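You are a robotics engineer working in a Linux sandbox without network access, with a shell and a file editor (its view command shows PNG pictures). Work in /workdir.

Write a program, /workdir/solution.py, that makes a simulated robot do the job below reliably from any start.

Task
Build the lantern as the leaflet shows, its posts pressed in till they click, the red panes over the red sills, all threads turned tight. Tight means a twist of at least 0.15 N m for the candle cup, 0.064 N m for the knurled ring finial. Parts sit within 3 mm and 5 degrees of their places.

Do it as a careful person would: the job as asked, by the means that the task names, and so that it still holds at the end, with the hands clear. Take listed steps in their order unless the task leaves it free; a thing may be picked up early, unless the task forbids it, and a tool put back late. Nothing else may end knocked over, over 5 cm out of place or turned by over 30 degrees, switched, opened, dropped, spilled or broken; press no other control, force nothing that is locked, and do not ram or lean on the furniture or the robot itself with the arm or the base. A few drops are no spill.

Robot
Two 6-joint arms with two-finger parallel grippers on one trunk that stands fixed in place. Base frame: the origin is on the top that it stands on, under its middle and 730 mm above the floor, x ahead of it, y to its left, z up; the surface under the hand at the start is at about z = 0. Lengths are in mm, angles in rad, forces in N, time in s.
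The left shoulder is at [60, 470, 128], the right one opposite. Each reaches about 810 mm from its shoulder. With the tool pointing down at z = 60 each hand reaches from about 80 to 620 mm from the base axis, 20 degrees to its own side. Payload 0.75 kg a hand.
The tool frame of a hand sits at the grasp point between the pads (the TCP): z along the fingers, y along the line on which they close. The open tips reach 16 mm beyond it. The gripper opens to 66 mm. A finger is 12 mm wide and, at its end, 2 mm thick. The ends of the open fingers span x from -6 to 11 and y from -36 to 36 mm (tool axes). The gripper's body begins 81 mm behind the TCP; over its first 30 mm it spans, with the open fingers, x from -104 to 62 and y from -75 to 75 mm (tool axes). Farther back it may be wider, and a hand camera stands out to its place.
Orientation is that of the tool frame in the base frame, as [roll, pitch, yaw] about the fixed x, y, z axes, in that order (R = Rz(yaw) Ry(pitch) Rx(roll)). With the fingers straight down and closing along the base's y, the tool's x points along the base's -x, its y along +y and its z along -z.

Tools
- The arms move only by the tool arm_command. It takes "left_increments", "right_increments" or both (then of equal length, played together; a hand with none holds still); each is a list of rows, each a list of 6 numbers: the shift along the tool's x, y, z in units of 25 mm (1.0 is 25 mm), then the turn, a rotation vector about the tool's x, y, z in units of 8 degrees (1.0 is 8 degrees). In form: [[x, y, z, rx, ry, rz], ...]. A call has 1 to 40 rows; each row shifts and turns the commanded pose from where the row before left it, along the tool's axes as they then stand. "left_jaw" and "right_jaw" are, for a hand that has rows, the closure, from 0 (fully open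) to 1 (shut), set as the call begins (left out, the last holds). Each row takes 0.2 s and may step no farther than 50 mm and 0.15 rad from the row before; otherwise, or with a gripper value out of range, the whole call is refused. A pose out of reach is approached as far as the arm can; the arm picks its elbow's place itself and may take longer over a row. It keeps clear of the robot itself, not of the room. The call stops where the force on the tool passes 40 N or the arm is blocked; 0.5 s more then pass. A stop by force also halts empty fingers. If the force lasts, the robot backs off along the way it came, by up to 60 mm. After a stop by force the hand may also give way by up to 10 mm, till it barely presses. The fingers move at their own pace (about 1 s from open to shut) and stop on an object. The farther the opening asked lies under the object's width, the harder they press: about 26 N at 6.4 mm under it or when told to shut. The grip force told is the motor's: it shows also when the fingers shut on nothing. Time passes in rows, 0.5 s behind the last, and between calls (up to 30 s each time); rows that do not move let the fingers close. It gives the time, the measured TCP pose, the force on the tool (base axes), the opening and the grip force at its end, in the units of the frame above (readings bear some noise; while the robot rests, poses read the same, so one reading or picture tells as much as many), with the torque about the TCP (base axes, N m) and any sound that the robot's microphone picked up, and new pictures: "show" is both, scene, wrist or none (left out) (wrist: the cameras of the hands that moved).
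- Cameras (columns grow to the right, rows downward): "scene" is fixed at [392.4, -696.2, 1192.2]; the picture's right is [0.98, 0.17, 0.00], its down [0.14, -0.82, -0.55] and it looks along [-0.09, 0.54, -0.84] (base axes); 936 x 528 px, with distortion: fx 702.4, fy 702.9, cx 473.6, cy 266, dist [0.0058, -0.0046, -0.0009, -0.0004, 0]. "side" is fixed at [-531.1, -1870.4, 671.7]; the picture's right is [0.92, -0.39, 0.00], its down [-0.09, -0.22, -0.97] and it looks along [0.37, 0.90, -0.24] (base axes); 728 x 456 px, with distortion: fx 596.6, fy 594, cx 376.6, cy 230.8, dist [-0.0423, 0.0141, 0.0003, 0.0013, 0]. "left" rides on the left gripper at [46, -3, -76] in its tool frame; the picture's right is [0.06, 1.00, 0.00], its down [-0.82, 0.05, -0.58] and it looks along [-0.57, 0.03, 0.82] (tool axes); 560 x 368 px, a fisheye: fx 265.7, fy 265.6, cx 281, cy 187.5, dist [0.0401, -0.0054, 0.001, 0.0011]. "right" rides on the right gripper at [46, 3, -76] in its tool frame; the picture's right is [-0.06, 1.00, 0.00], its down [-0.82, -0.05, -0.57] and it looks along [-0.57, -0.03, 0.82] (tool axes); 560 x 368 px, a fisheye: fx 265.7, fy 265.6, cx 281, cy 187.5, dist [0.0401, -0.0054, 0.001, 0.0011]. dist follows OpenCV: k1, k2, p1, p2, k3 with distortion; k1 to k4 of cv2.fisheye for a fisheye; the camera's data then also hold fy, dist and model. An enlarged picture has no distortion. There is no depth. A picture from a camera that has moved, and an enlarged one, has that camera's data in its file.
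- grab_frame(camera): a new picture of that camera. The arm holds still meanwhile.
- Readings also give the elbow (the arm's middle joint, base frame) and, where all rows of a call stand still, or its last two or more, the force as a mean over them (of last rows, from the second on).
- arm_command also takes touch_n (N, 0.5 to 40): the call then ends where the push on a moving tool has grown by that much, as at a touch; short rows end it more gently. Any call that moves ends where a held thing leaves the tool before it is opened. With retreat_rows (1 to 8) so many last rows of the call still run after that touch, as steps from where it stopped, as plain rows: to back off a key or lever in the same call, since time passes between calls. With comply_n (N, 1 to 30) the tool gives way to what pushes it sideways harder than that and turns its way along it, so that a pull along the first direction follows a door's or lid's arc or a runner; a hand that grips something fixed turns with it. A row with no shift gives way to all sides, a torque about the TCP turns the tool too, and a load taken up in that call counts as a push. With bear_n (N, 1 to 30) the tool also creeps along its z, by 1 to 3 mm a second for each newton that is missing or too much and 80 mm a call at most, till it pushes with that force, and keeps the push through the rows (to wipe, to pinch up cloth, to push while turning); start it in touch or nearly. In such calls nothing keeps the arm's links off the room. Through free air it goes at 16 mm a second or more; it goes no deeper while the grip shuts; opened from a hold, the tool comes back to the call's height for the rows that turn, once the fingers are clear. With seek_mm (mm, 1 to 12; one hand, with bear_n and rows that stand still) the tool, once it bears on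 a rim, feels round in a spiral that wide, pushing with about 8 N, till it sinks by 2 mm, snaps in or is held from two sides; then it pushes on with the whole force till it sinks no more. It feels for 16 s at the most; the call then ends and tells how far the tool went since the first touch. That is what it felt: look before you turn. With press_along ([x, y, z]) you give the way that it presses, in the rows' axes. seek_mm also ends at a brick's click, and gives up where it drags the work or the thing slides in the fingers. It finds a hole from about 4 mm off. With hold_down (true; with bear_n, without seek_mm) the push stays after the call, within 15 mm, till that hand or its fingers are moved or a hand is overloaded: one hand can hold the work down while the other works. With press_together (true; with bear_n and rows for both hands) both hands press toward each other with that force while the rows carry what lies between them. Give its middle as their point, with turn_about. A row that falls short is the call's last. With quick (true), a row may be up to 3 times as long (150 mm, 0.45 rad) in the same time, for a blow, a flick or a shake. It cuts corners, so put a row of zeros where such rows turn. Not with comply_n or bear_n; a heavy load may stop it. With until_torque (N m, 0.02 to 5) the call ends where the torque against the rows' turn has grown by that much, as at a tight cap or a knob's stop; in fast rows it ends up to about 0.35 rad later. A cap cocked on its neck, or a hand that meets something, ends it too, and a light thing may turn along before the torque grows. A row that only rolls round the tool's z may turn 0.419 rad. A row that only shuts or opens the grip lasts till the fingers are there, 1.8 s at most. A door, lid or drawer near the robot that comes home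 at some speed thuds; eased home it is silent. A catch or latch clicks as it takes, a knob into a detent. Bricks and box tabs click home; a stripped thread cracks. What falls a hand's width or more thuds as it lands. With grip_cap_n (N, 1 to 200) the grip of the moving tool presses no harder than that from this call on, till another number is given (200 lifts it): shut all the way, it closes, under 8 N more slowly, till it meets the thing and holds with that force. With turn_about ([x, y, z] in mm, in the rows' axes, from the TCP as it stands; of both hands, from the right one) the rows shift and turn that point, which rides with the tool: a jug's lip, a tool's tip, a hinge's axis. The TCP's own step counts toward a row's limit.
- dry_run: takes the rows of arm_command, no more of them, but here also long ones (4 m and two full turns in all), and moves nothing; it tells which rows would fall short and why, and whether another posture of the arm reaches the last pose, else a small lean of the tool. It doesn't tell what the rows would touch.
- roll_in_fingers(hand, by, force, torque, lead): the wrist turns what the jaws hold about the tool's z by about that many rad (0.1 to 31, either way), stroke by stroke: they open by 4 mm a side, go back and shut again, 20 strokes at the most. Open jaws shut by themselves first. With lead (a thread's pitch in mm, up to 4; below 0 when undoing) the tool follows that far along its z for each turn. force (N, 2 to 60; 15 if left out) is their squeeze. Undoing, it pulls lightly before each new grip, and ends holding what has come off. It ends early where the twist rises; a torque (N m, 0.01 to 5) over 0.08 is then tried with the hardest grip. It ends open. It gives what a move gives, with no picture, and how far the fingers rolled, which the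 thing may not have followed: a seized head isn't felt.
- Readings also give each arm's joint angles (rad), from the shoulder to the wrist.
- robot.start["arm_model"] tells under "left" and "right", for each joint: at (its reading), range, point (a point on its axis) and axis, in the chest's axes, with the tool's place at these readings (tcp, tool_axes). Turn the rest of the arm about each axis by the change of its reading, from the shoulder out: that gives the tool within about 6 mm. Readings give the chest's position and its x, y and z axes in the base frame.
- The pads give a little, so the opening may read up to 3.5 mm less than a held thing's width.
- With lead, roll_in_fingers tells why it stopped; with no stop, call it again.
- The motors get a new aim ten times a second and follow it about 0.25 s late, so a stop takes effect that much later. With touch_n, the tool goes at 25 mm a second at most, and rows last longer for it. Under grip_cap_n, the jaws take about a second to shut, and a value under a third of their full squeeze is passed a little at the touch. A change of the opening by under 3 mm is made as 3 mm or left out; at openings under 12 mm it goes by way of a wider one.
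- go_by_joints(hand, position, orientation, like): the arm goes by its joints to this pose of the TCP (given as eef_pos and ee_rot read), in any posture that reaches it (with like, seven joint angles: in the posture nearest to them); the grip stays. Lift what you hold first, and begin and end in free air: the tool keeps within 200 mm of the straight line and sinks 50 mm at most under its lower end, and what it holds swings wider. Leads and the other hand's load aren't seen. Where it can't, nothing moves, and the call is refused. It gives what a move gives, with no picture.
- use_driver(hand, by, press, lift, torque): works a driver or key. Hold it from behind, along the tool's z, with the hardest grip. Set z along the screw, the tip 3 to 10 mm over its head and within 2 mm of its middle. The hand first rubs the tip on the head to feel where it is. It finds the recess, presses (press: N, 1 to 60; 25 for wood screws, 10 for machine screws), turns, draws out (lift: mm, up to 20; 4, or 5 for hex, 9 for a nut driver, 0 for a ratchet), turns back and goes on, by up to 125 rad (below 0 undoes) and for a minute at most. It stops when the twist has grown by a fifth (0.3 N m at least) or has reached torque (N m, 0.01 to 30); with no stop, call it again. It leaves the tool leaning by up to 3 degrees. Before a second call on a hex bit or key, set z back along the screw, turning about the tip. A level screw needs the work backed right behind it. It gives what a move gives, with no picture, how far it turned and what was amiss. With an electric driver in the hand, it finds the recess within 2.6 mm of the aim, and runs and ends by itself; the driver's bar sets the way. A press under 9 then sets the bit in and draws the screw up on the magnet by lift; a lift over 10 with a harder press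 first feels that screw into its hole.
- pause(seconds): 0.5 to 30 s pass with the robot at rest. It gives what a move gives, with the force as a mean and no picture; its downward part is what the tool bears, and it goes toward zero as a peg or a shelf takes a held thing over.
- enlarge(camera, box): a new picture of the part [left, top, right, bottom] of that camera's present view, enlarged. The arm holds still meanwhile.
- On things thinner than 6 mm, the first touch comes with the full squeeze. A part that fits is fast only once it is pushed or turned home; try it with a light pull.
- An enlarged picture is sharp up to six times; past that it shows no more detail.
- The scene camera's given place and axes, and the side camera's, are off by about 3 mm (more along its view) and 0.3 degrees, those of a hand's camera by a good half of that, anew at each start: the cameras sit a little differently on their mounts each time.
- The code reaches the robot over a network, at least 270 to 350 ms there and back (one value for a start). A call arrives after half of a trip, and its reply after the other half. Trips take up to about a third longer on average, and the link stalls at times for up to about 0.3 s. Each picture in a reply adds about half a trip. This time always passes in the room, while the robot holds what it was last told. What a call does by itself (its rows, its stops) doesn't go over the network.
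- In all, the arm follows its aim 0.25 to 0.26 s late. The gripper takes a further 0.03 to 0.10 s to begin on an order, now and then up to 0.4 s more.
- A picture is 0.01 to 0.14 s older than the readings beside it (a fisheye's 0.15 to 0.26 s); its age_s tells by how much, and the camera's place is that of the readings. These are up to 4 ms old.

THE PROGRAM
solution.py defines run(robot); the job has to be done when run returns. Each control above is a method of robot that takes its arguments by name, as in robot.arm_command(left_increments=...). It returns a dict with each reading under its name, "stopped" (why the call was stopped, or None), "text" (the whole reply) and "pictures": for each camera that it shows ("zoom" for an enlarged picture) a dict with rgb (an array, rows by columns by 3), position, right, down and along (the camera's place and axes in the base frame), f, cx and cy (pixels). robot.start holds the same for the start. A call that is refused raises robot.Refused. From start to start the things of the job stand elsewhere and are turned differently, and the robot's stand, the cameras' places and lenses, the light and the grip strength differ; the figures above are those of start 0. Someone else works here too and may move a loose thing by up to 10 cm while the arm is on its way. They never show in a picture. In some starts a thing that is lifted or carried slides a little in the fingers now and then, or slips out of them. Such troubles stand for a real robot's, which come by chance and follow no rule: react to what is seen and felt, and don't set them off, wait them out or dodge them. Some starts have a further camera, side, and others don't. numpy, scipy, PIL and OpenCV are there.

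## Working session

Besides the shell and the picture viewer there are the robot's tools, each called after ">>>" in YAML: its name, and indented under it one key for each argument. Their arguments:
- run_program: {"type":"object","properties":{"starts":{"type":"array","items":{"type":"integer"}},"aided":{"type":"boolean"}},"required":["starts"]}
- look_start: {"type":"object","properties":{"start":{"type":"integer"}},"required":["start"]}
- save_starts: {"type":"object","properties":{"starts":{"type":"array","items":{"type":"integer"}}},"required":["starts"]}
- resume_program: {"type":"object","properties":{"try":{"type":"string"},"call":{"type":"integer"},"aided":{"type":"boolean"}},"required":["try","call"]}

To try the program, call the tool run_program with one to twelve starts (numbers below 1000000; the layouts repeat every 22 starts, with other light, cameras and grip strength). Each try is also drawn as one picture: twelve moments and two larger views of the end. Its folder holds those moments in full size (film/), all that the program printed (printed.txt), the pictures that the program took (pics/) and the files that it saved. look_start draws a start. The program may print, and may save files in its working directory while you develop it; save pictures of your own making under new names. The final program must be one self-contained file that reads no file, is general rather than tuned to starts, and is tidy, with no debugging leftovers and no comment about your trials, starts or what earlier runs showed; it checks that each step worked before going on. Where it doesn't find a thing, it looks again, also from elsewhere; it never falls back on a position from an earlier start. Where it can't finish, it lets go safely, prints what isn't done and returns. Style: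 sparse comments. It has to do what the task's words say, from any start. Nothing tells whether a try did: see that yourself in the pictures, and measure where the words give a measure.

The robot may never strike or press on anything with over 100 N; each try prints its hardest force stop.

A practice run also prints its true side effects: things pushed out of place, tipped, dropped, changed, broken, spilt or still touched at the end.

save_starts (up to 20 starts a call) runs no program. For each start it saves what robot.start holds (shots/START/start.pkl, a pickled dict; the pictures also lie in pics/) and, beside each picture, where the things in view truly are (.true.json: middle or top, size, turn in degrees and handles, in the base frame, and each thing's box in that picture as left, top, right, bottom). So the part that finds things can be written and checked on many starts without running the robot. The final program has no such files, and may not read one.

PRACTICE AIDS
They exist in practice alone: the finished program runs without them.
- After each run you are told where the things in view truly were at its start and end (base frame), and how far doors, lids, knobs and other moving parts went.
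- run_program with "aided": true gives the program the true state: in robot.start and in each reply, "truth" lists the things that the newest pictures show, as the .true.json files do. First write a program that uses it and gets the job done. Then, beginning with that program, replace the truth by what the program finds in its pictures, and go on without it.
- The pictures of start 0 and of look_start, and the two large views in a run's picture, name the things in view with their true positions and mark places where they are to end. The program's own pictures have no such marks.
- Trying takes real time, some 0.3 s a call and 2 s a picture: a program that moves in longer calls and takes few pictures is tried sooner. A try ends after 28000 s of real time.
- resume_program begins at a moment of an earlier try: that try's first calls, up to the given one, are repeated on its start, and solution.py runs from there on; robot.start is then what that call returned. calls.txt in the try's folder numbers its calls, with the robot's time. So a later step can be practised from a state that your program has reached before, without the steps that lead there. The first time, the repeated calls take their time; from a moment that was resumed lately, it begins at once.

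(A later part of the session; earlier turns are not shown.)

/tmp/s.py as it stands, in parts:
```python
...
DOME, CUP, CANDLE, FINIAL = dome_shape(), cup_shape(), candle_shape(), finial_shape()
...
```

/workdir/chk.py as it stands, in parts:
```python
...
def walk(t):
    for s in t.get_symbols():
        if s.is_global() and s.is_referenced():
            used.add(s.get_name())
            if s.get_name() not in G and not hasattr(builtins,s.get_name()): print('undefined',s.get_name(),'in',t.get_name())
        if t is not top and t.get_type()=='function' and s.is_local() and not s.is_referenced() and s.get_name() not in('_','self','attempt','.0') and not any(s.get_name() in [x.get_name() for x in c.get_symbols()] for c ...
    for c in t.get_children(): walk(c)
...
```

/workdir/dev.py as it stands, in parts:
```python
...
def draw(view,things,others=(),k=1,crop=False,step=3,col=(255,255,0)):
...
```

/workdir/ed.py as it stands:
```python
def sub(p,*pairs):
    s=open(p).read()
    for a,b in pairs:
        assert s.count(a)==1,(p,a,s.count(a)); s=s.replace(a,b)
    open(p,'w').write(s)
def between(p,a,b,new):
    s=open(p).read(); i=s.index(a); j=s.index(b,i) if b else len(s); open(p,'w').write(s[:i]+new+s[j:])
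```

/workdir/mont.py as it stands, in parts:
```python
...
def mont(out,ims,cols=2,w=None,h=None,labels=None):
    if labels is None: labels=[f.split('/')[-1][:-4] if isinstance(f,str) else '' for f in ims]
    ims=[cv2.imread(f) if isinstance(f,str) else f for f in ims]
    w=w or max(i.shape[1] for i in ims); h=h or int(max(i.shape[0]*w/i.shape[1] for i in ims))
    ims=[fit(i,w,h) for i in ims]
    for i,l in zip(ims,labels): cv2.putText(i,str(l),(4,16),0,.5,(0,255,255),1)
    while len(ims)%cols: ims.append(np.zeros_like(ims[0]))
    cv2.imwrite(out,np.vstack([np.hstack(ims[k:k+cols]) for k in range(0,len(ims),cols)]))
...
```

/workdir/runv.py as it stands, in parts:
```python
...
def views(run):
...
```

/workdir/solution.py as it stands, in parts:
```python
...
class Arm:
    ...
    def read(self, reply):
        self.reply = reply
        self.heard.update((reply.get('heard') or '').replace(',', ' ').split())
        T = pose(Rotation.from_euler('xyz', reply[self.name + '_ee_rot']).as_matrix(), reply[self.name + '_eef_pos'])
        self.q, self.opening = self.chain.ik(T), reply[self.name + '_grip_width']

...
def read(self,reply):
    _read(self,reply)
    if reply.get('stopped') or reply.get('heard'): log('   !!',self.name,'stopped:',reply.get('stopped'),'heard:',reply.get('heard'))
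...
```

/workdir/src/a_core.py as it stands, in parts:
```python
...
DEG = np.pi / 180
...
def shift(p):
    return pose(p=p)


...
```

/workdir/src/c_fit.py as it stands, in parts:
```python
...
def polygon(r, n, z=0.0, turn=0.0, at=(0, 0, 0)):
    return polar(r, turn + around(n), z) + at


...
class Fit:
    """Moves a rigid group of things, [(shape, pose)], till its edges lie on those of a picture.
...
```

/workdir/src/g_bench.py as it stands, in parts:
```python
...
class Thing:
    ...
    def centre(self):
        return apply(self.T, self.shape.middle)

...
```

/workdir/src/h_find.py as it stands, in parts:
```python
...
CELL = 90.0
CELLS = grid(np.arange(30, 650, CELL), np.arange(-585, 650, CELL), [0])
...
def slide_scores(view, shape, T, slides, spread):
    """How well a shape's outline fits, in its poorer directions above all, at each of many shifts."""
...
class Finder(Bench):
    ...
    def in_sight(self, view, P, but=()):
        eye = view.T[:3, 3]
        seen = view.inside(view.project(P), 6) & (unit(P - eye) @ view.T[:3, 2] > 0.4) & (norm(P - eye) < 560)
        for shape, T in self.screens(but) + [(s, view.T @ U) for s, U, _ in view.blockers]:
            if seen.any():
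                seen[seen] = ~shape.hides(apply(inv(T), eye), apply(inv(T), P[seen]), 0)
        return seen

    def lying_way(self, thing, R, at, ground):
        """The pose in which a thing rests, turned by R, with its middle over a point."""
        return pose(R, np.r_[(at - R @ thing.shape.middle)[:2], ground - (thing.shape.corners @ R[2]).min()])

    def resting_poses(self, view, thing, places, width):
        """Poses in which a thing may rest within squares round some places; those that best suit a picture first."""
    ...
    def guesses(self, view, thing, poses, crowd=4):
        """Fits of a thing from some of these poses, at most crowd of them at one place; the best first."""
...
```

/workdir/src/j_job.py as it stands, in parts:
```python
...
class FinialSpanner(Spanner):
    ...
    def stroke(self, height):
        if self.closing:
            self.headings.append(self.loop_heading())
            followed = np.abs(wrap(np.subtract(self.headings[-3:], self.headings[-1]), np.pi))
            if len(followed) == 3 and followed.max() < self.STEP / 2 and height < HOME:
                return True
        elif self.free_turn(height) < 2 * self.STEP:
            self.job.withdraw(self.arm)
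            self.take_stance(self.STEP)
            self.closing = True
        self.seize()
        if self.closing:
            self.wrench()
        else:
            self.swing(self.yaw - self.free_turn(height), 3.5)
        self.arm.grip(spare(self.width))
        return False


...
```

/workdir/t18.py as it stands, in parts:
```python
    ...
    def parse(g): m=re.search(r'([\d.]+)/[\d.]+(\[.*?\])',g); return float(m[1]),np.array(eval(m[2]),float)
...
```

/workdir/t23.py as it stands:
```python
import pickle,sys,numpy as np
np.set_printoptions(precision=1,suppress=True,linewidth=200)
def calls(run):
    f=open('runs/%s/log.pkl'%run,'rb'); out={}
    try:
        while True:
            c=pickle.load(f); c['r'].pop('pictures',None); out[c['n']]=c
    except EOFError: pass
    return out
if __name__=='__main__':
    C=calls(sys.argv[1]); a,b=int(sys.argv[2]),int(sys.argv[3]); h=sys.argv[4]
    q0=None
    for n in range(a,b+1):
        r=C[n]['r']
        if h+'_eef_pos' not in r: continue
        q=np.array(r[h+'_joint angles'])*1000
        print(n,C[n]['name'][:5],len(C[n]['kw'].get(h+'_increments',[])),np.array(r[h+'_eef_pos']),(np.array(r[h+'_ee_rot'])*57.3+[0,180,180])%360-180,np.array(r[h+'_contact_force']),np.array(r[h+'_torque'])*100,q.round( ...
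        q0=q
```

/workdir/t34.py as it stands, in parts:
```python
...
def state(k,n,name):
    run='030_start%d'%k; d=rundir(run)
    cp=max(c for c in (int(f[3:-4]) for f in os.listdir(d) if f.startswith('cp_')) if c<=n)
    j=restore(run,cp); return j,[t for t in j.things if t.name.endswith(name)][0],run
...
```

View /workdir/v/a.png

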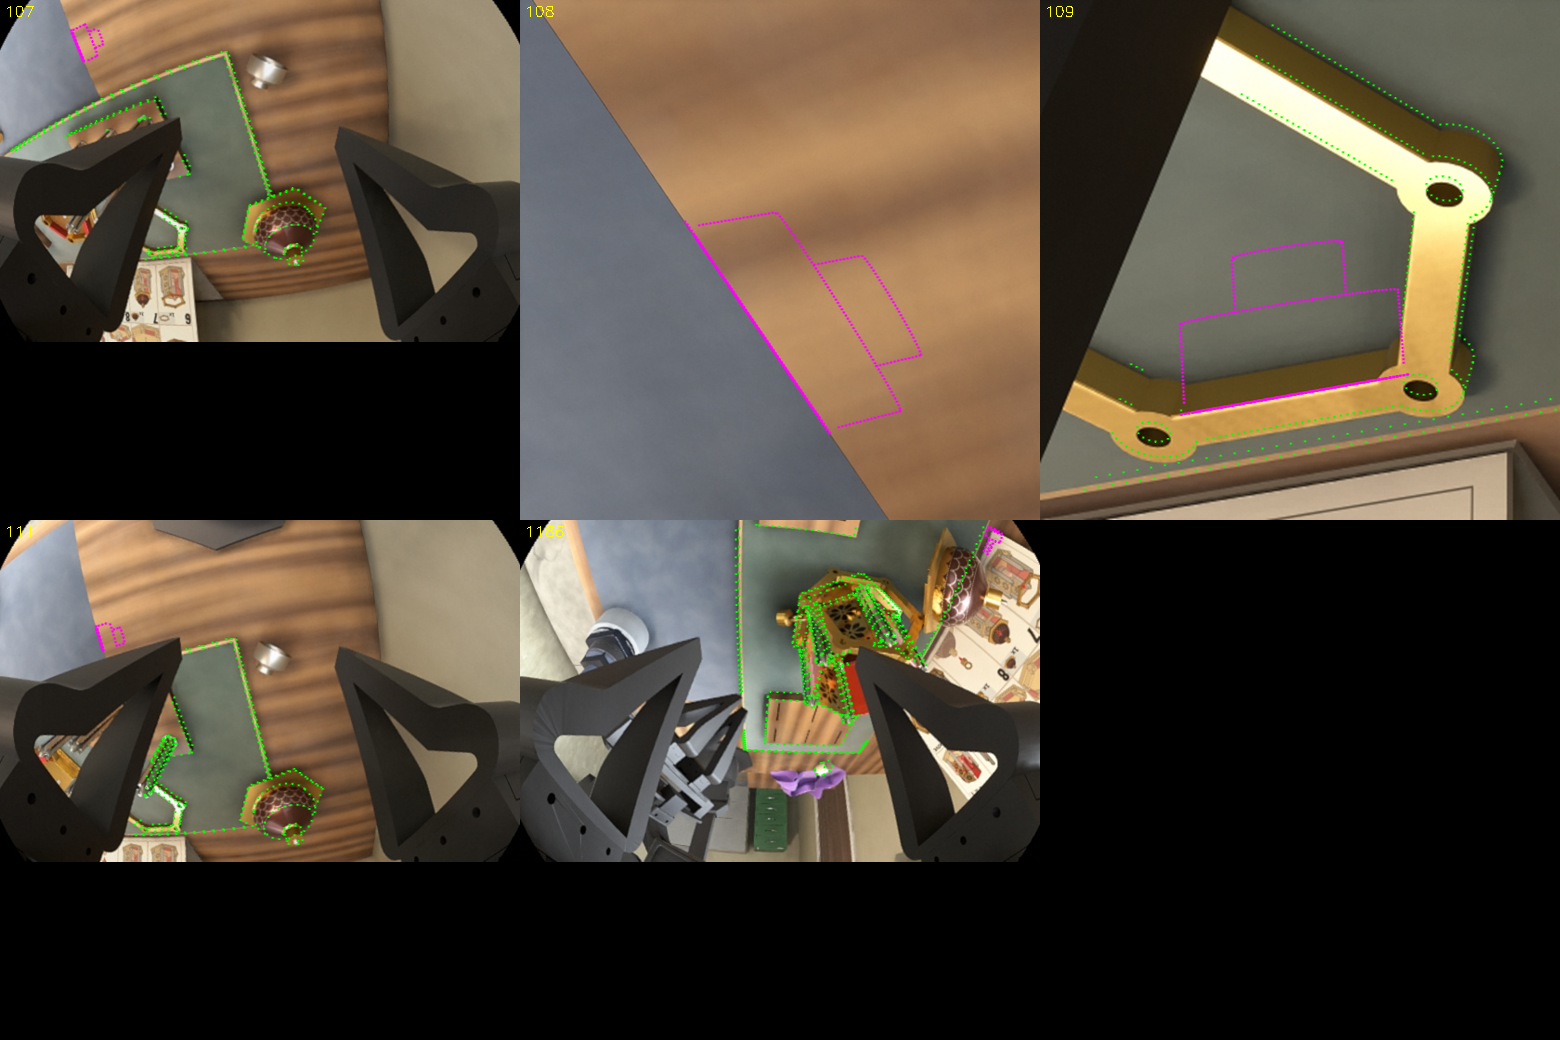

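View /workdir/v/b.png

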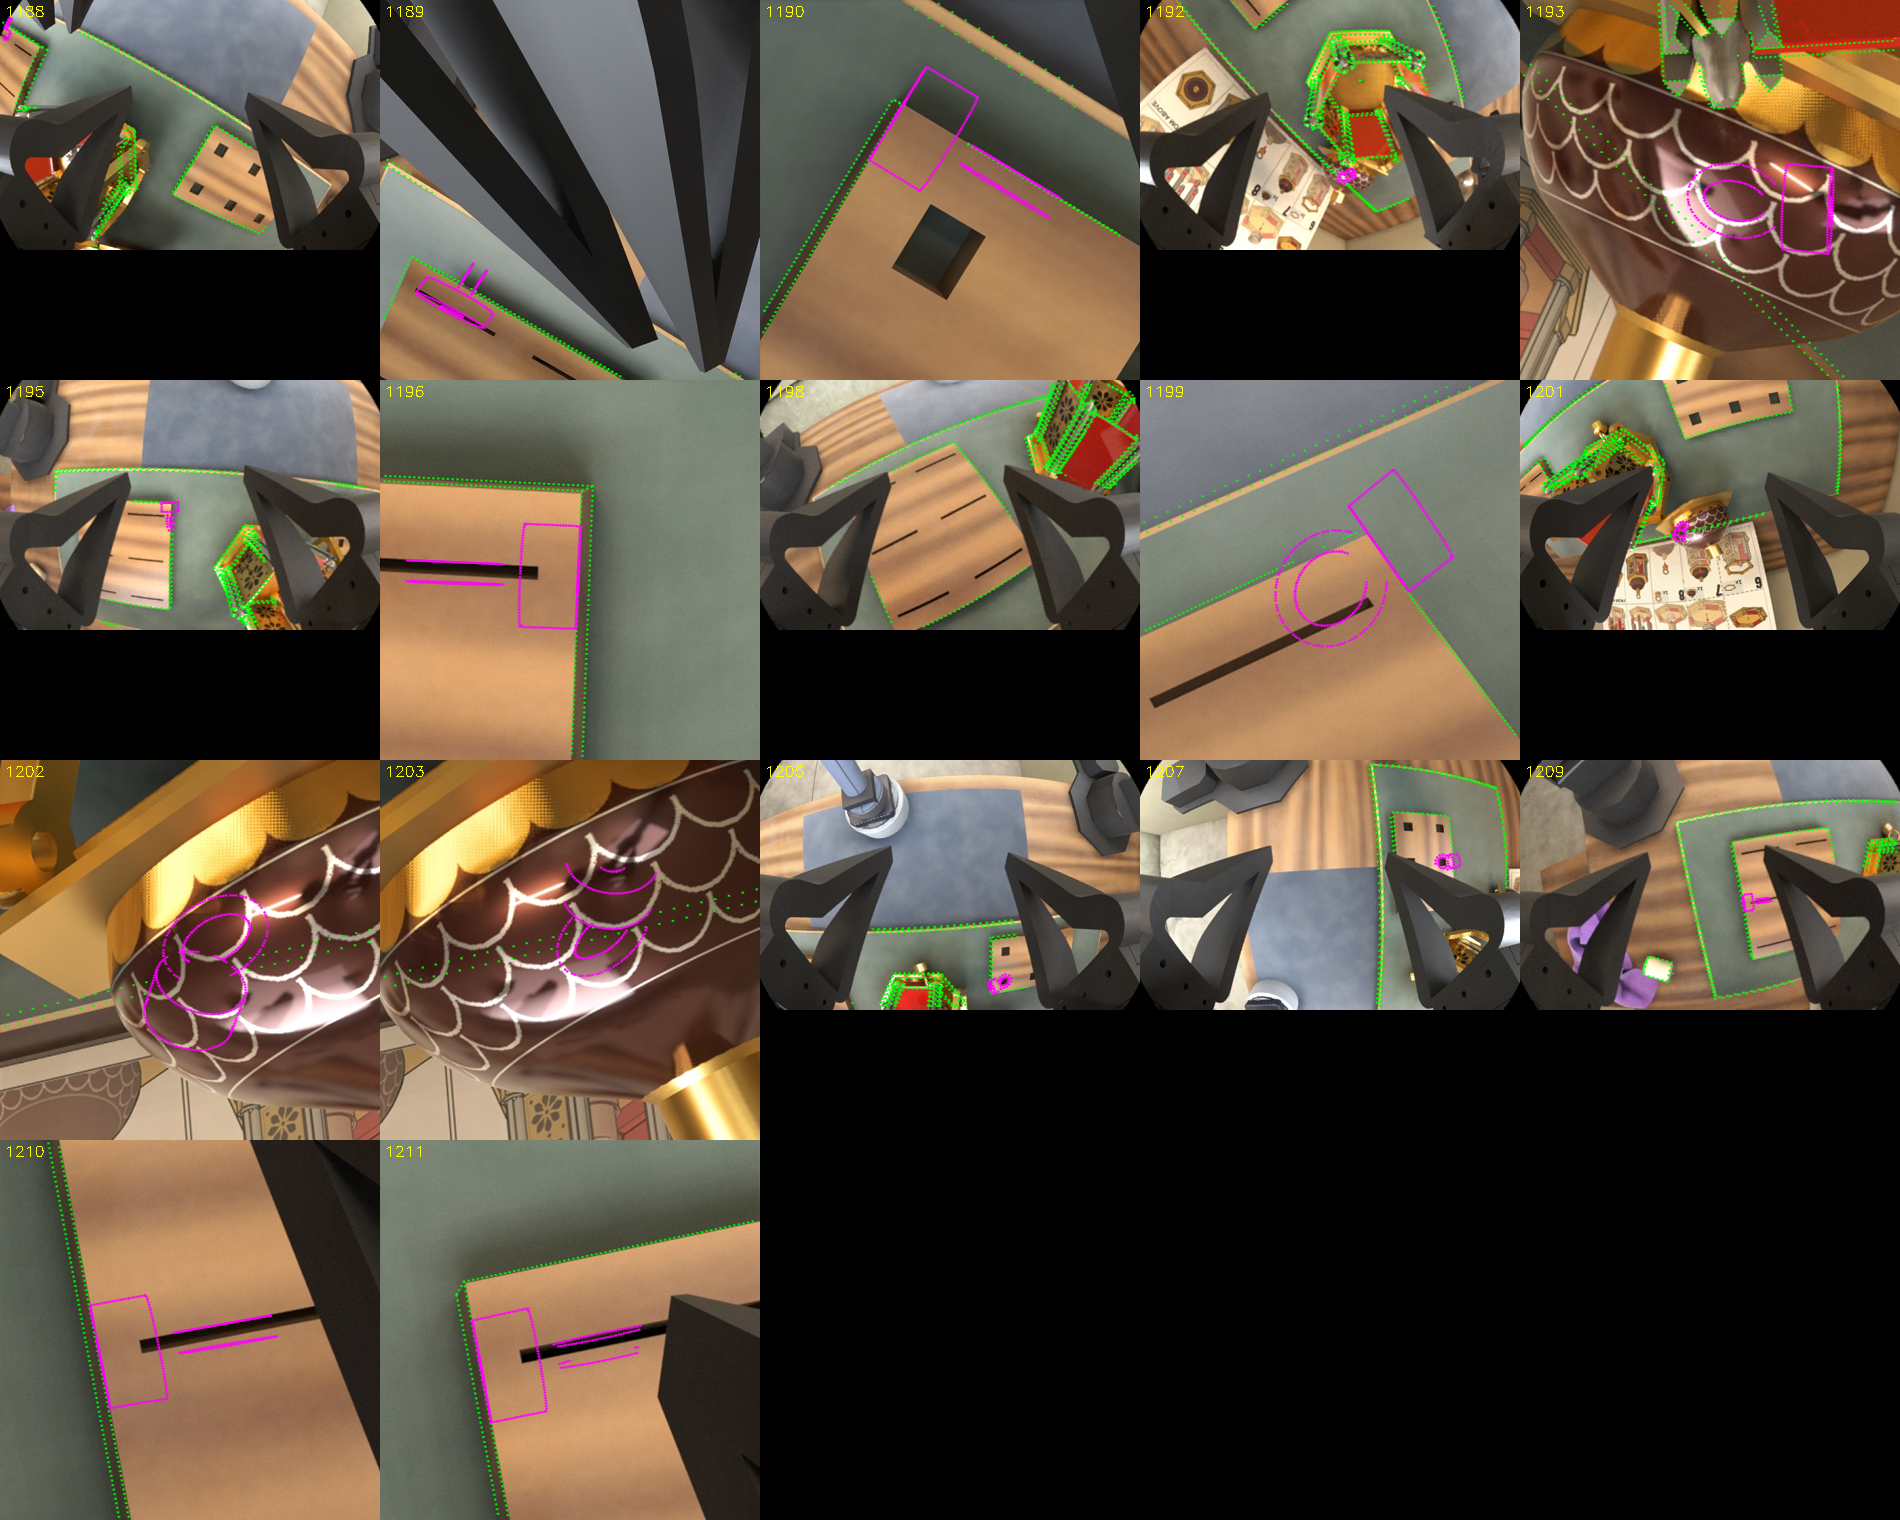

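```bash
cd /workdir && export OMP_NUM_THREADS=1 OPENBLAS_NUM_THREADS=1 && cat > t36.py <<'E'
from t34 import *
ims=[]
j,t,run=state(135,107,'cup'); V=views(run); c=np.array([307,441,22.])
for m in [m for m in sorted(V) if 107<=m<181 and not V[m].zoom]:
    v=V[m]
    if j.in_sight(v,c+polygon(20,6),[t]).mean()<.6: continue
    fits=j.guesses(v,t,j.resting_poses(v,t,CELLS,CELL))
    Ts=[j.lying_way(t,R,c,0) for R in t.kind.falls]
    best=max((Fit(v,[(CUP,T)],shift(c),(3,3,2,.05,.05,.12),effort=0) for T in Ts),key=lambda f:f.score+f.proof)
    print(m,' '.join('%.2f/%.2f%s t%d'%(f.proof,f.score,f.centre.round(),np.arccos(f.T[2,2])/DEG) for f in fits[:2]),'| true %.2f/%.2f'%(best.proof,best.score),best.centre.round(),best.T[:3,2].round(1),slide_scores(v,CUP,best.T,np.zeros((1,3)),2.5))
    ims.append(draw(v,[(CUP,best.T)],[],6,True))
mont('v/a.png',ims,5,300)
E
python t36.py
```

```text
107 0.20/0.82[224. 257.  19.] t51 0.22/0.72[290. 391.  31.] t97 | true 0.40/0.84 [307. 438.  22.] [-0.7  0.7 -0. ] [0.21]
111 0.31/0.77[451. 398.  22.] t84 0.25/0.83[523. 165.  29.] t47 | true 0.29/0.79 [307. 438.  22.] [-0.7  0.7  0. ] [0.21]
142 0.27/0.67[306. 441.  18.] t47 0.17/0.81[383. 213.  44.] t90 | true 0.34/0.76 [307. 439.  21.] [-0.7  0.7  0. ] [0.23]
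144 0.35/0.87[289. 282.  44.] t93 0.35/0.75[307. 437.  22.] t90 | true 0.34/0.78 [307. 438.  21.] [-0.7  0.7 -0. ] [0.28]
151 0.33/0.90[291. 286.  43.] t89 0.23/0.75[334. 109.  31.] t91 | true 0.24/0.70 [308. 439.  21.] [-0.7  0.7 -0. ] [0.26]
```

View /workdir/v/a.png

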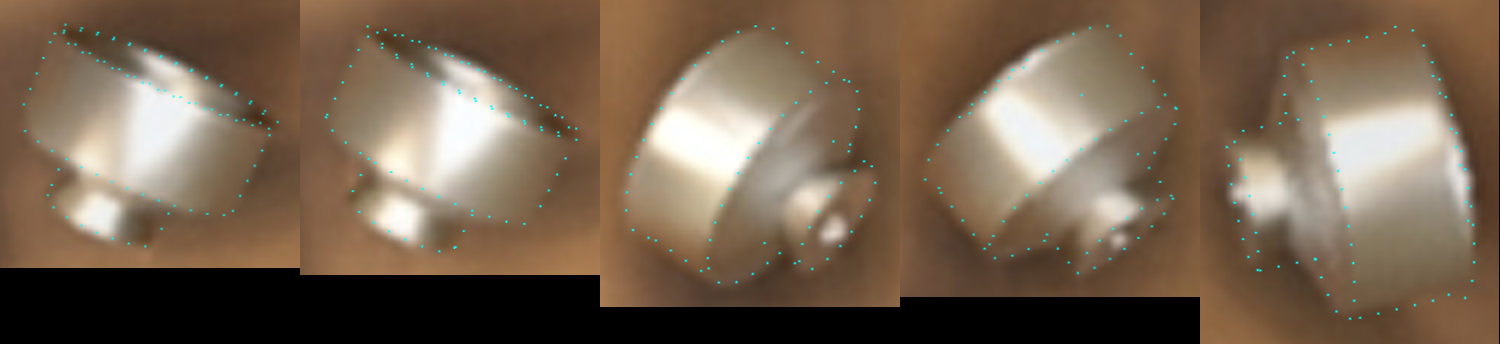

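```bash
cd /workdir && export OMP_NUM_THREADS=1 OPENBLAS_NUM_THREADS=1 && for k in 132 141 146 153; do echo == $k; grep -E "=(feel|stroke|measure|lag)" runs/030_start$k/log.txt | sed 's/^\[[0-9]*\] *=//; s/measure/h/; s/stroke False/s/; s/lean/l/; s/feel/f/' | tr '\n' ';' | cut -c1-1300; echo; grep CHECKPOINT runs/030_start$k/log.txt | sed 's/.*real \([0-9]*\).*/\1/' | tr '\n' ' '; echo; done; cat t24.py; ls runs/030_start132; tail -5 runs/030_start132/printed.txt
```

```text
== 132
h 4.01;h 4.03;s 4.8 l 0 0.26;h 3.33;s 4.8 l 0 0.26;h 2.58;s 4.8 l 0 0.26;h 1.77;s 4.8 l 0 0.26;h 1.03;s 4.8 l 0 0.26;h 0.19;f 0.23;f 0.24;f 0.39;f 0.00;stroke True 1.8 l 0 0.26;h 6.32;h 6.25;s 3.0 l 10 0;h 6.15;s 3.0 l 10 0;h 5.79;s 3.0 l 10 0;h 5.36;s 3.0 l 10 0;h 4.88;s 3.0 l 10 0;h 4.65;s 3.0 l 10 0;h 3.91;s 3.0 l 10 0;h 3.58;s 3.0 l 10 0;h 2.95;s 3.0 l 10 0;h 2.26;s 3.0 l 10 0;h 1.92;s 3.0 l 10 0;h 1.24;h 0.84;s 0.5 l 0 1;h 0.55;lag 0.00;s 0.5 l 0 1;h 0.73;lag 0.32;s 0.5 l 0 1;h 0.83;lag 0.43;s 0.5 l 0 1;h 0.77;lag 0.50;s 0.5 l 0 1;h 0.21;lag 0.45;s 0.5 l 0 1;h 0.02;lag 0.44;s 0.5 l 0 1;h 0.01;lag 0.45;s 0.5 l 0 1;h 0.12;lag 0.42;s 0.5 l 0 1;h 0.15;lag 0.44;s 0.5 l 0 1;h 0.00;lag 0.41;s 0.5 l 0 1;h 0.05;lag 0.46;s 0.5 l 0 1;h -0.03;lag 0.15;s 0.5 l 0 1;h 0.19;lag 0.01;stroke True 0.0 l 0 1;

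812 1736 1832 2002 2144 2276 2447 2600 2768 2981 3133 3311 3430 3588 3886 3972 4135 4290 4354 7501 
== 141
h 4.06;h 4.10;s 4.8 l 0 0.27;h 3.33;s 4.8 l 0 0.27;h 2.60;s 4.8 l 0 0.27;h 1.86;s 4.8 l 0 0.27;h 1.03;s 4.8 l 0 0.27;h 0.28;f 0.23;f 0.27;f 0.02;stroke True 1.5 l 0 0.26;h 6.38;h 6.36;s 2.6 l 30 0;h 6.26;s 2.6 l 30 0;h 5.82;s 2.6 l 30 0;h 5.47;s 2.6 l 30 0;h 4.91;s 2.6 l 30 0;h 4.54;s 2.6 l 30 0;h 4.05;s 2.6 l 30 0;h 3.76;s 2.6 l 30 0;h 3.22;s 2.6 l 30 0;h 2.93;s 2.6 l 30 0;h 2.55;s 2.6 l 30 0;h 2.20;s 2.6 l 30 0;h 1.72;s 2.6 l 30 0;h 1.61;h 1.25;s 0.4 l 10 1;h 0.84;lag 0.00;s 0.4 l 10 1;h 0.70;lag 0.41;s 0.4 l 10 1;h 0.76;lag 0.46;s 0.4 l 10 1;h 0.61;lag 0.46;s 0.4 l 10 1;h 0.83;lag 0.51;s 0.4 l 10 1;h 0.54;lag 0.35;s 0.4 l 10 1;h 0.40;lag 0.46;s 0.4 l 10 1;h 0.22;lag 0.41;s 0.4 l 10 1;h 0.28;lag 0.42;s 0.4 l 10 1;h 0.36;lag 0.38;s 0.4 l 10 1;h 0.48;lag 0.07;s 0.4 l 10 1;h 0.29;lag -0.01;stroke True 0.0 l 10 1;

564 1558 1670 1846 1984 2135 2292 2460 2599 2811 2979 3205 3404 3636 3890 4048 4114 4333 4417 7556 
== 146
h 4.04;h 4.01;s 4.8 l 0 0.27;h 3.27;s 4.8 l 0 0.27;h 2.53;s 4.8 l 0 0.27;h 1.77;s 4.8 l 0 0.27;h 1.00;s 4.8 l 0 0.27;h 0.27;f 0.25;f 0.26;f 0.51;f 0.02;stroke True 1.7 l 0 0.26;h 6.42;h 6.43;s 2.2 l 40 0;h 6.07;s 2.2 l 40 0;h 5.66;s 2.2 l 40 0;h 5.43;s 2.2 l 40 0;h 4.98;s 2.2 l 40 0;h 4.65;s 2.2 l 40 0;h 4.34;s 2.2 l 40 0;h 3.88;s 2.2 l 40 0;h 3.70;s 2.2 l 40 0;h 3.46;s 2.2 l 40 0;h 3.02;s 2.2 l 40 0;h 2.55;s 2.2 l 40 0;h 2.20;s 2.2 l 40 0;h 1.90;s 2.2 l 40 0;h 1.52;s 1.4 l 40 0;h 1.44;h 1.73;s 0.5 l 20 1;h 1.03;lag 0.00;s 0.5 l 20 1;h 0.68;lag 0.46;s 0.5 l 20 1;h 0.36;lag 0.46;s 0.5 l 20 1;h 0.52;lag 0.42;s 0.5 l 20 1;h 0.51;lag 0.46;s 0.5 l 20 1;h 0.47;lag 0.43;s 0.5 l 20 1;h 0.52;lag 0.50;s 0.5 l 20 1;h 0.36;lag 0.46;s 0.5 l 20 1;h 0.37;lag 0.02;s 0.5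 l 20 1;h 0.21;lag 0.94;s 0.5 l 20 1;h 0.37;lag 0.37;s 0.5 l 20 1;h 0.65;lag 0.28;s 0.5 l 20 1;h 0.63;lag 0.01;s 0.5 l 20 1;h 0.71;lag -0.00;stroke True 0.0 l 20 1;

968 1871 2005 2183 2323 2470 2633 2791 2939 3093 3275 3406 3532 3813 4025 4099 4255 4464 4666 7922 
== 153
h 4.02;h 3.99;s 4.8 l 0 0.26;h 3.21;s 4.8 l 0 0.26;h 2.46;s 4.8 l 0 0.26;h 1.71;s 4.8 l 0 0.26;h 0.93;s 4.8 l 0 0.26;h 0.19;f 0.22;f 0.28;f -0.00;stroke True 1.4 l 0 0.27;h 6.47;h 6.52;s 2.3 l 40 0;h 6.23;s 2.3 l 40 0;h 5.79;s 2.3 l 40 0;h 5.34;s 2.3 l 40 0;h 4.99;s 2.3 l 40 0;h 4.61;s 2.3 l 40 0;h 4.33;s 2.3 l 40 0;h 3.93;s 2.3 l 40 0;h 3.45;s 2.3 l 40 0;h 3.16;s 2.3 l 40 0;h 2.77;s 2.3 l 40 0;h 2.27;s 2.3 l 40 0;h 1.83;s 2.3 l 40 0;h 1.62;s 1.0 l 40 0;h 1.61;s 1.0 l 40 0;h 1.38;h 1.20;s 0.5 l 20 1;h 0.83;lag 0.00;s 0.5 l 20 1;h 0.67;lag 0.44;s 0.5 l 20 1;h 0.90;lag 0.49;s 0.5 l 20 1;h 0.78;lag 0.46;s 0.5 l 20 1;h 0.68;lag 0.43;s 0.5 l 20 1;h 0.54;lag 0.41;s 0.5 l 20 1;h 0.41;lag 0.34;s 0.5 l 20 1;h 0.48;lag 0.48;s 0.5 l 20 1;h 0.43;lag 0.44;s 0.5 l 20 1;h 0.73;lag 0.47;s 0.5 l 20 1;h 0.74;lag 0.45;s 0.5 l 20 1;h 0.78;lag 0.45;s 0.5 l 20 1;h 0.69;lag 0.22;s 0.5 l 20 1;h 0.65;lag 0.21;s 0.5 l 20 1;h 0.84;lag -0.00;stroke True 0.0 l 20 1;

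662 1632 1825 2027 2201 2392 2599 2756 2902 3059 3229 3416 3627 3846 4056 4202 4280 4456 4541 8213 
from t23 import *
import re,glob,os
for d in sorted(glob.glob('runs/02[67]*')):
    run=os.path.basename(d); txt=open(d+'/log.txt').read()
    lags=[(int(a),float(b)) for a,b in re.findall(r'\[(\d+)\]\s+=lag (\S+)',txt)]
    grips=[(int(a),h,float(w)) for a,h,w in re.findall(r'\[(\d+)\]\s+=grip (\w+) \(0, 17\) (\S+)',txt)]
    if not lags: continue
    C=calls(run); s=''
    for n,h,w in grips[-6:]:
        r=C[n+1]['r']; lag=[l for m,l in lags if m>n][0]
        s+=' | w%.1f>%.1f T%.2f L%5.2f'%(w,r[h+'_grip_width'],r[h+'_torque'][2],lag)
    print(run[9:].rjust(3),h[0],'F%.0f'%r[h+'_grasp_force'],s)
calls.txt
cp_201.txt
cp_228.txt
cp_265.txt
cp_296.txt
cp_327.txt
cp_362.txt
cp_393.txt
cp_425.txt
cp_478.txt
cp_514.txt
cp_544.txt
cp_574.txt
cp_609.txt
cp_650.txt
cp_667.txt
cp_68.txt
cp_699.txt
cp_724.txt
cp_741.txt
cp_939.txt
film
film.png
fits.pkl
log.pkl
log.txt
pics
printed.txt
solution.py
0 [] 661:Drin155; 735:Dfin32
```

```bash
cd /workdir && export OMP_NUM_THREADS=1 OPENBLAS_NUM_THREADS=1 && sed -i "s#runs/02\[67\]\*#runs/0[23][07]*#" t24.py && python t24.py | cut -c1-200; sed -n 60,116p src/a_core.py; sed -n 1,150p src/c_fit.py
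```

```text
103 l F18  | w23.6>23.6 T0.01 L 0.48 | w23.8>23.8 T0.01 L 0.46 | w23.0>23.0 T0.10 L 0.46 | w23.4>23.6 T0.12 L 0.29 | w23.0>23.6 T0.27 L-0.00 | w23.0>23.8 T0.18 L-0.00
105 l F15  | w23.8>23.3 T0.05 L 0.48 | w23.5>23.5 T0.06 L 0.47 | w23.3>22.9 T0.12 L 0.37 | w23.5>23.8 T0.11 L 0.27 | w22.9>23.8 T0.14 L 0.00 | w22.9>23.8 T0.09 L 0.00
107 l F17  | w23.3>23.3 T0.02 L 0.45 | w24.4>24.4 T0.05 L 0.43 | w23.7>23.3 T0.01 L 0.45 | w23.7>23.7 T0.08 L 0.41 | w22.9>23.3 T0.19 L 0.17 | w23.7>23.3 T0.21 L-0.01
108 l F16  | w24.9>24.8 T0.04 L 0.42 | w23.3>23.2 T0.04 L 0.50 | w23.5>23.5 T0.07 L 0.46 | w23.1>22.8 T0.15 L 0.28 | w23.6>22.7 T0.18 L-0.11 | w23.6>22.7 T0.14 L 0.15
111 l F15  | w23.1>22.8 T0.01 L 0.41 | w22.8>22.8 T0.05 L 0.56 | w23.8>23.4 T0.02 L 0.35 | w23.1>23.1 T0.03 L 0.47 | w24.5>23.4 T0.12 L 0.15 | w25.5>24.5 T0.11 L 0.17
113 r F15  | w25.1>24.6 T0.00 L 0.41 | w23.2>23.1 T0.03 L 0.53 | w23.7>23.7 T0.02 L 0.43 | w23.2>23.0 T0.17 L 0.27 | w23.8>23.0 T0.15 L 0.01 | w23.8>22.8 T0.16 L-0.03
114 l F15  | w23.0>23.0 T-0.01 L 0.47 | w23.8>23.8 T0.04 L 0.46 | w23.0>23.0 T-0.02 L 0.43 | w23.6>23.6 T0.11 L 0.47 | w24.9>23.2 T0.13 L 0.16 | w25.3>24.1 T-0.04 L 0.18
 94 l F17  | w23.0>23.0 T0.06 L 0.34 | w23.4>23.4 T0.02 L 0.59 | w23.8>23.0 T0.05 L 0.17 | w23.8>23.8 T0.13 L 0.23 | w23.8>23.8 T0.11 L 0.05 | w23.8>23.8 T0.16 L-0.06
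    T[..., :3, :3], T[..., :3, 3], T[..., 3, 3] = R, p, 1
    return T


def shift(p):
    return pose(p=p)


def inv(T):
    R = T[..., :3, :3].swapaxes(-1, -2)
    return pose(R, -(R @ T[..., :3, 3:])[..., 0])


def apply(T, P):
    """Points P carried by pose T; many poses give one set of points each."""
    P = np.asarray(P, float)
    return P @ T[..., :3, :3].swapaxes(-1, -2) + (T[..., None, :3, 3] if P.ndim > 1 else T[..., :3, 3])


def gap(A, B):
    """Shift and turn, in base axes, that take pose A to pose B."""
    turn = rotvec(B[..., :3, :3] @ A[..., :3, :3].swapaxes(-1, -2))
    return np.concatenate([B[..., :3, 3] - A[..., :3, 3], turn], -1)


def moved(T, d):
    return pose(rot(d[..., 3:]) @ T[..., :3, :3], T[..., :3, 3] + d[..., :3])


def wrap(a, period=2 * np.pi):
    return (a + period / 2) % period - period / 2


def heading(v):
    return np.arctan2(v[..., 1], v[..., 0])


def polar(r, a, z=0.0):
    return np.stack(np.broadcast_arrays(r * np.cos(a), r * np.sin(a), z), -1).astype(float)


def around(n):
    return np.arange(n) * 2 * np.pi / n


def grid(*axes):
    return np.stack(np.meshgrid(*axes, indexing='ij'), -1).reshape(-1, len(axes)).astype(float)


def pointing(v):
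    """Axes whose z lies along v."""
    return rz(heading(v)) @ ry(np.arccos(unit(v)[2]))


def down(yaw=0.0, lean=0.0):
    """Tool axes with the fingers down; the camera looks toward yaw, and lean tips the fingers that way."""
    return rz(yaw) @ ry(np.pi - lean)


# ---------------------------------------------------------------- edge models

def polygon(r, n, z=0.0, turn=0.0, at=(0, 0, 0)):
    return polar(r, turn + around(n), z) + at


def rectangle(x, y, z=0.0):
    return np.array([[x, y, z], [-x, y, z], [-x, -y, z], [x, -y, z]], float)


class Shape:
    """Edges that show in pictures, round walls that show as outlines, and convex solids that hide things."""

    def __init__(self, pass_mark=1.0):
        self.lines, self.walls, self.tubes, self.solids, self.pass_mark = [], [], [], [], pass_mark

    def line(self, a, b, weight=1.0):
        self.lines.append(np.r_[a, b, weight])

    def loop(self, points, weight=1.0):
        for a, b in zip(points, np.roll(points, -1, 0)):
            self.line(a, b, weight)

    def circle(self, r, z, weight=1.0, at=(0, 0, 0)):
        self.loop(polygon(r * 1.002, 40, z, at=at), weight)

    def solid(self, points):
        self.solids.append(ConvexHull(points))

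    def prism(self, low, high, top=1.0, sides=1.0, foot=0.0):
        self.solid(np.vstack([low, high]))
        for points, weight in ((high, top), (low, foot)):
            if weight:
                self.loop(points, weight)
        for a, b in zip(low, high) if sides else ():
            self.line(a, b, sides)

    def wall(self, profile, weight=1.0, solid=True, at=(0, 0, 0)):
        """A smooth round wall through the points (r, z), about an axis along z."""
        r, z = np.array(profile, float).T
        slope = np.gradient(r, z)
        for i in range(len(r) - 1 if weight else 0):
            self.walls.append([r[i], z[i], slope[i], r[i + 1], z[i + 1], slope[i + 1], weight, at[0], at[1]])
        if solid:
            self.solid(np.vstack([polygon(a, 14, b, at=at) for a, b in profile]))

    def tube(self, points, r, weight=1.0):
        self.tubes += [np.r_[a, b, weight, r] for a, b in zip(points[:-1], points[1:])]

    def done(self, spacing=8):
        self.lines, self.walls = np.reshape(self.lines, (-1, 7)), np.reshape(self.walls, (-1, 9))
        self.tubes = np.reshape(self.tubes, (-1, 8))
        planes = [h.equations[np.unique(h.equations.round(3) + 0.0, axis=0, return_index=True)[1]] for h in self.solids]
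        self.planes = np.vstack(planes).astype(np.float32)
        self.starts = np.cumsum([0] + [len(p) for p in planes[:-1]])
        self.corners = np.vstack([h.points[h.vertices] for h in self.solids])
        self.low, self.high = self.corners.min(0), self.corners.max(0)
        self.middle, self.size = (self.low + self.high) / 2, norm(self.high - self.low)
        P = np.vstack([np.linspace(a, np.linspace(b, c, int(2 * norm(c - b) / spacing) + 2),
                                   int(2 * max(norm(b - a), norm(c - a)) / spacing) + 2).reshape(-1, 3)
                       for h in self.solids for a, b, c in h.points[h.simplices]])
        P = P[np.argsort(-norm(P - self.middle))]
        self.points = P[np.unique(np.round(P / spacing), axis=0, return_index=True)[1]]
        return self

    def distance(self, P, cap):
        """How far each point lies outside, as far as that is less than cap."""
        d = np.maximum(self.low - P, P - self.high).max(1)
        near = d < cap
        heights = P[near].astype(np.float32) @ self.planes[:, :3].T + self.planes[:, 3]
        d[near] = np.maximum(np.maximum.reduceat(heights, self.starts, 1).min(1), d[near])
        return d

    def segments(self, eye):
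        r0, z0, s0, r1, z1, s1, weight, x, y = self.walls.T
        ex, ey, at = eye[0] - x, eye[1] - y, np.c_[x, y, 0 * x]
        away = np.maximum(np.hypot(ex, ey), 1e-6)
        c0, c1 = (r0 + s0 * (eye[2] - z0)) / away, (r1 + s1 * (eye[2] - z1)) / away
        weight = weight * (np.maximum(np.abs(c0), np.abs(c1)) < 0.98)
        A, B = self.tubes[:, :3], self.tubes[:, 3:6]
        aside = unit(np.cross(B - A, eye - (A + B) / 2)) * self.tubes[:, 7:]
        out = [self.lines]
        for side in (-1, 1):
            a0, a1 = (np.arctan2(ey, ex) + side * np.arccos(np.clip(c, -1, 1)) for c in (c0, c1))
            out.append(np.c_[polar(r0, a0, z0) + at, polar(r1, a1, z1) + at, weight])
            out.append(np.c_[A + side * aside, B + side * aside, self.tubes[:, 6]])
        return np.vstack(out)

    def hides(self, eye, P, margin=-0.25):
        ray = np.where(np.abs(P - eye) < 1e-9, 1e-9, P - eye)
        a, b = (self.low - 3 - eye) / ray, (self.high + 3 - eye) / ray
        hidden = np.maximum(np.minimum(a, b).max(1), 0) < np.minimum(np.maximum(a, b).min(1), 1)
        if hidden.any():
            near, far = (X.astype(np.float32) @ self.planes[:, :3].T + (self.planes[:, 3] - np.float32(margin))
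                         for X in (P[hidden], eye))
            t = near / np.where(near == far, np.float32(1e-6), near - far)
            enter = np.maximum.reduceat(np.where(near > 0, np.where(far > 0, 2, t), 0), self.starts, 1)
            hidden[hidden] = (enter < np.minimum.reduceat(np.where(far > 0, t, 1), self.starts, 1)).any(1)
        return hidden


def outline(view, shape, T, others=(), step=5.0, bare=False):
    """Visible edge points of a shape at pose T: points, directions (both in base axes) and weights."""
    eye = view.T[:3, 3]
    S = shape.segments(apply(inv(T), eye))
    S = S[S[:, 6] > 0]
    A, B = apply(T, S[:, :3]), apply(T, S[:, 3:6])
    a, b = view.project(A), view.project(B)
    ends = np.r_[0, np.cumsum(np.minimum(np.linalg.norm(b - a, axis=1), 1500))]
    at = np.arange(0.5 * step, ends[-1], step)
    index = np.searchsorted(ends, at) - 1
    t = (at - ends[index]) / np.maximum(np.diff(ends)[index], 1e-9)
    D = (B - A)[index]
    P, weight = A[index] + D * t[:, None], S[index, 6]
    keep = apply(inv(view.T), P)[:, 2] > 10
    blockers = [(shape, T, -0.25)] + [(s, U, -0.25) for s, U in others if s is not shape or U is not T]
    if not bare:
        keep &= view.inside(view.project(P), 4)
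        blockers += [(s, view.T @ U, margin) for s, U, margin in view.blockers]
    for s, U, margin in blockers:
        if keep.any():
            R, p = U[:3, :3], U[:3, 3]
            keep[keep] = ~s.hides((eye - p) @ R, (P[keep] - p) @ R, margin)
    return P[keep], unit(D[keep]), weight[keep]


@lru_cache(3)
def smooth(view):
    return cv2.GaussianBlur(view.rgb.astype(np.float32), (0, 0), 0.7)


@lru_cache(8)
def edge_maps(view, spread):
    """How clearly, in per cent, an edge of each of 8 directions passes within some pixels of each pixel."""
    image = cv2.GaussianBlur(np.log(smooth(view) + 40), (0, 0), 0.7)
    gx, gy = (cv2.Sobel(image, cv2.CV_32F, i, 1 - i, scale=1 / 8) for i in (1, 0))
    xx, yy, xy = (cv2.GaussianBlur(np.einsum('ijk,ijk->ij', a, b), (0, 0), 0.8)
                  for a, b in ((gx, gx), (gy, gy), (gx, gy)))
    size, angle = np.sqrt(np.hypot(xx - yy, 2 * xy)), np.arctan2(2 * xy, xx - yy)
    clear = 100 * size ** 2 / (size ** 2 + (0.03 + 2 * np.median(size)) ** 2)
    disc = cv2.getStructuringElement(cv2.MORPH_ELLIPSE, (2 * int(spread * 0.6) + 1,) * 2)
    maps = np.empty((8,) + size.shape, np.int8)
    for k in range(8):
        aligned = clear * np.maximum(np.cos(angle - k * np.pi / 4), 0) ** 2
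        maps[k] = np.rint(cv2.GaussianBlur(cv2.dilate(aligned, disc), (0, 0), 0.5 * spread))
    return maps - np.rint(0.7 * maps.mean(0)).astype(np.int8)

Traceback (most recent call last):
  File "/workdir/t24.py", line 10, in <module>
    r=C[n+1]['r']; lag=[l for m,l in lags if m>n][0]
                       ~~~~~~~~~~~~~~~~~~~~~~~~~~^^^
IndexError: list index out of range
```

```bash
cd /workdir && export OMP_NUM_THREADS=1 OPENBLAS_NUM_THREADS=1 && python - <<'E'
from ed import sub
sub('src/j_job.py',("followed.max() < self.STEP / 2","followed.max() < self.STEP / 3"))
E
cat src/*.py > solution.py && awk 'length>120' solution.py; python - <<'E'
import ast,re,builtins,collections
s=open('solution.py').read(); t=ast.parse(s)
names=collections.Counter(re.findall(r'\w+',s))
defs={n.name for n in ast.walk(t) if isinstance(n,(ast.FunctionDef,ast.ClassDef))}|{n.id for n in ast.walk(t) if isinstance(n,ast.Name) and isinstance(n.ctx,ast.Store)}|{n.arg for n in ast.walk(t) if isinstance(n,ast.arg)}|{(a.asname or a.name) for n in ast.walk(t) if isinstance(n,(ast.Import,ast.ImportFrom)) for a in n.names}|{n.name for n in ast.walk(t) if isinstance(n,ast.ExceptHandler)}
attrs={n.attr for n in ast.walk(t) if isinstance(n,ast.Attribute) and isinstance(n.ctx,ast.Store)}
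print('unused',[d for d in defs|attrs if names[d]==1])
print('undefined',{n.id for n in ast.walk(t) if isinstance(n,ast.Name)}-defs-set(dir(builtins)))
print('self attrs',{n.attr for n in ast.walk(t) if isinstance(n,ast.Attribute) and isinstance(n.value,ast.Name) and n.value.id=='self'}-defs-attrs)
E
diff -r old/src028 src | grep -v '^---' | cut -c1-140; wc solution.py; (python sim.py 2 > o1.txt 2>&1 & python sim.py 12 > o2.txt 2>&1; wait); cat o1.txt o2.txt
```

```text
unused ['run']
undefined set()
self attrs set()
diff -r old/src028/f_kinds.py src/f_kinds.py
12c12
<     spin: how far it may roll unseen."""
>     spin: how far it may roll unseen; fallen: more ways in which it may lie after a fall."""
14c14
<     def __init__(self, shape, turns, safe, likely, *grips, spin=0.0):
>     def __init__(self, shape, turns, safe, likely, *grips, spin=0.0, fallen=()):
21a22
>         self.overturns, self.falls = ways(fallen[:1], 45), ways(fallen, 15)
43,44c44,45
< PANES = Kind(PANE, 2, [(90, 90)],
<              [(0, 0), (20, 0), (40, 90), (52, 90), (65, 68), (65, 90), (65, 112), (78, 90), (90, 68)],
> PANES = Kind(PANE, 2, [(90, 90)], [(0, 0), (20, 0), (40, 90), (52, 90), (65, 68), (65, 90), (65, 112), (78, 90),
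>                                    (70, 0), (90, 0), (90, 35), (90, 68)],
49c50
<              (58, [0], [(-6.5, 0, z) for z in (50, 25)], lambda lean, at: UNFIT if 70 <= lean <= 110 else np.inf))
>              (58, [0], [(-8, 0, z) for z in (50, 25)], lambda lean, at: UNFIT if 70 <= lean <= 110 else np.inf))
51c52
<             (44.4, [0], on_axis(22), lambda lean, at: prefer(lean, 10, -40, 50, 0.05)))
>             (44.4, [0], on_axis(22), lambda lean, at: prefer(lean, 10, -40, 50, 0.05)), fallen=[(90, 0)])
59c60,61
<              (23.8, [0, 20, 40], on_axis(77), lambda lean, at: prefer(lean, 25, -30, 80, 0.04)))
>              (23.8, [0, 20, 40], on_axis(77), lambda lean, at: prefer(lean, 25, -30, 80, 0.04)),
>              fallen=grid((131, 25, 45), (0, 20, 40)))
diff -r old/src028/g_bench.py src/g_bench.py
43a44,48
>     def turns(self):
>         """The turns about its axis that are all the same to a grip; a lying post is as good as round."""
>         return CANDLES.turns if self.kind is POSTS and self.spin.any() else self.kind.turns
> 
>     @property
diff -r old/src028/h_find.py src/h_find.py
15c15
<     return np.median(red - green) > 0.65 or np.median(red[1::2] - red[::2]) > 0.07
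>     return np.percentile(red - green, 70) > 0.65 or np.median(red[1::2] - red[::2]) > 0.07
66c66
<                 for R in thing.kind.rests:
>                 for R in thing.kind.rests + thing.kind.falls * bool(thing.home):
diff -r old/src028/i_hands.py src/i_hands.py
79,80c79
<         kind, choices = thing.kind, []
<         lowered = shift(EZ * seat.drop) @ seat.poses
>         lowered, choices = shift(EZ * seat.drop) @ seat.poses, []
82c81
<             for G, width, cost in () if arm.held else kind.grips:
>             for G, width, cost in () if arm.held else thing.kind.grips:
85c84
<                     ends = (thing.T @ kind.turns @ G, width, thing.sunk + LIFT), (lowered @ G, width, seat.rise)
>                     ends = (thing.T @ thing.turns @ G, width, thing.sunk + LIFT), (lowered @ G, width, seat.rise)
92c91
<             choices[i][3] = None if turn is None else kind.turns[turn] @ G
>             choices[i][3] = None if turn is None else thing.turns[turn] @ G
308c307
<         board, poses = self.things[0], [self.lying_way(thing, R, at, self.ground(at)) @ thing.kind.turns for R in ways]
>         board, poses = self.things[0], [self.lying_way(thing, R, at, self.ground(at)) @ thing.turns for R in ways]
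315c314
<             for R in thing.kind.lies:
>             for R in thing.kind.lies + thing.kind.overturns * bool(T[2, 2] < -0.5):
339a339
>         arm.grip(0)
diff -r old/src028/j_job.py src/j_job.py
143c143
<             if len(followed) == 3 and followed.max() < self.STEP / 2 and height < HOME:
>             if len(followed) == 3 and followed.max() < self.STEP / 3 and height < HOME:
270c270
<     def in_rack(self, part):
>     def turns_up(self, part, seat, clarity):
272,273c272,273
<         for attempt in range(2 if part.home and part.home.depth else 0):
<             if self.sight_in(part, part.home, shun=shun) > 0.45 and part.home.has_caught(part.T):
>         for attempt in range(2):
>             if self.sight_in(part, seat, shun=shun) > clarity and (seat.final or seat.has_caught(part.T)):
276c276
<             shun.append(self.free_arm(part.home.poses[0][:3, 3]).lens.T[:3, 3])
>             shun.append(self.free_arm(seat.poses[0][:3, 3]).lens.T[:3, 3])
281c281,282
<         if part.last is not None and norm((seat.poses[0][:3, 3] - part.last)[:2]) < 30 and self.sight_in(part, seat):
>         near = part.last is not None and norm((seat.poses[0][:3, 3] - part.last)[:2]) < 30
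>         if near and self.turns_up(part, seat, 0.37):
283c284
<         elif not self.in_rack(part):
>         elif not (part.home and part.home.depth and self.turns_up(part, part.home, 0.45)):
327c328,329
<         if all(part.T is None for part in parts):
>         found = [part for part in parts if part.T is not None]
>         if not found:
330c332
<             self.fetch([part for part in parts if part.T is not None], seat)
>             self.fetch(found, seat)
  2244  13624 108984 solution.py
 2 5s|l0....... (l0/4.8)|r70...|l20...|l20...|l20...|l20...|l20...|l20...|l40.... v0|l50.... v11|r30.... v0|r60.... v11|r40.... v0|r50.... v6|l0...|l20...|l80........ (l30/2.6) (l10 [ 0.3 -0.4 -2. ]) 34s
12 6s|l10....... (l0/4.8)|r10...|l20...|l20...|l20...|l20...|l20...|l20...|l30.... v0|l50.... v6|r30.... v0|r50.... v6|r30.... v0|r40.... v0|l0...|l20...|l90........ (l20/2.8) (l10 [ 0.3 -0.4 -2. ]) 44s
```

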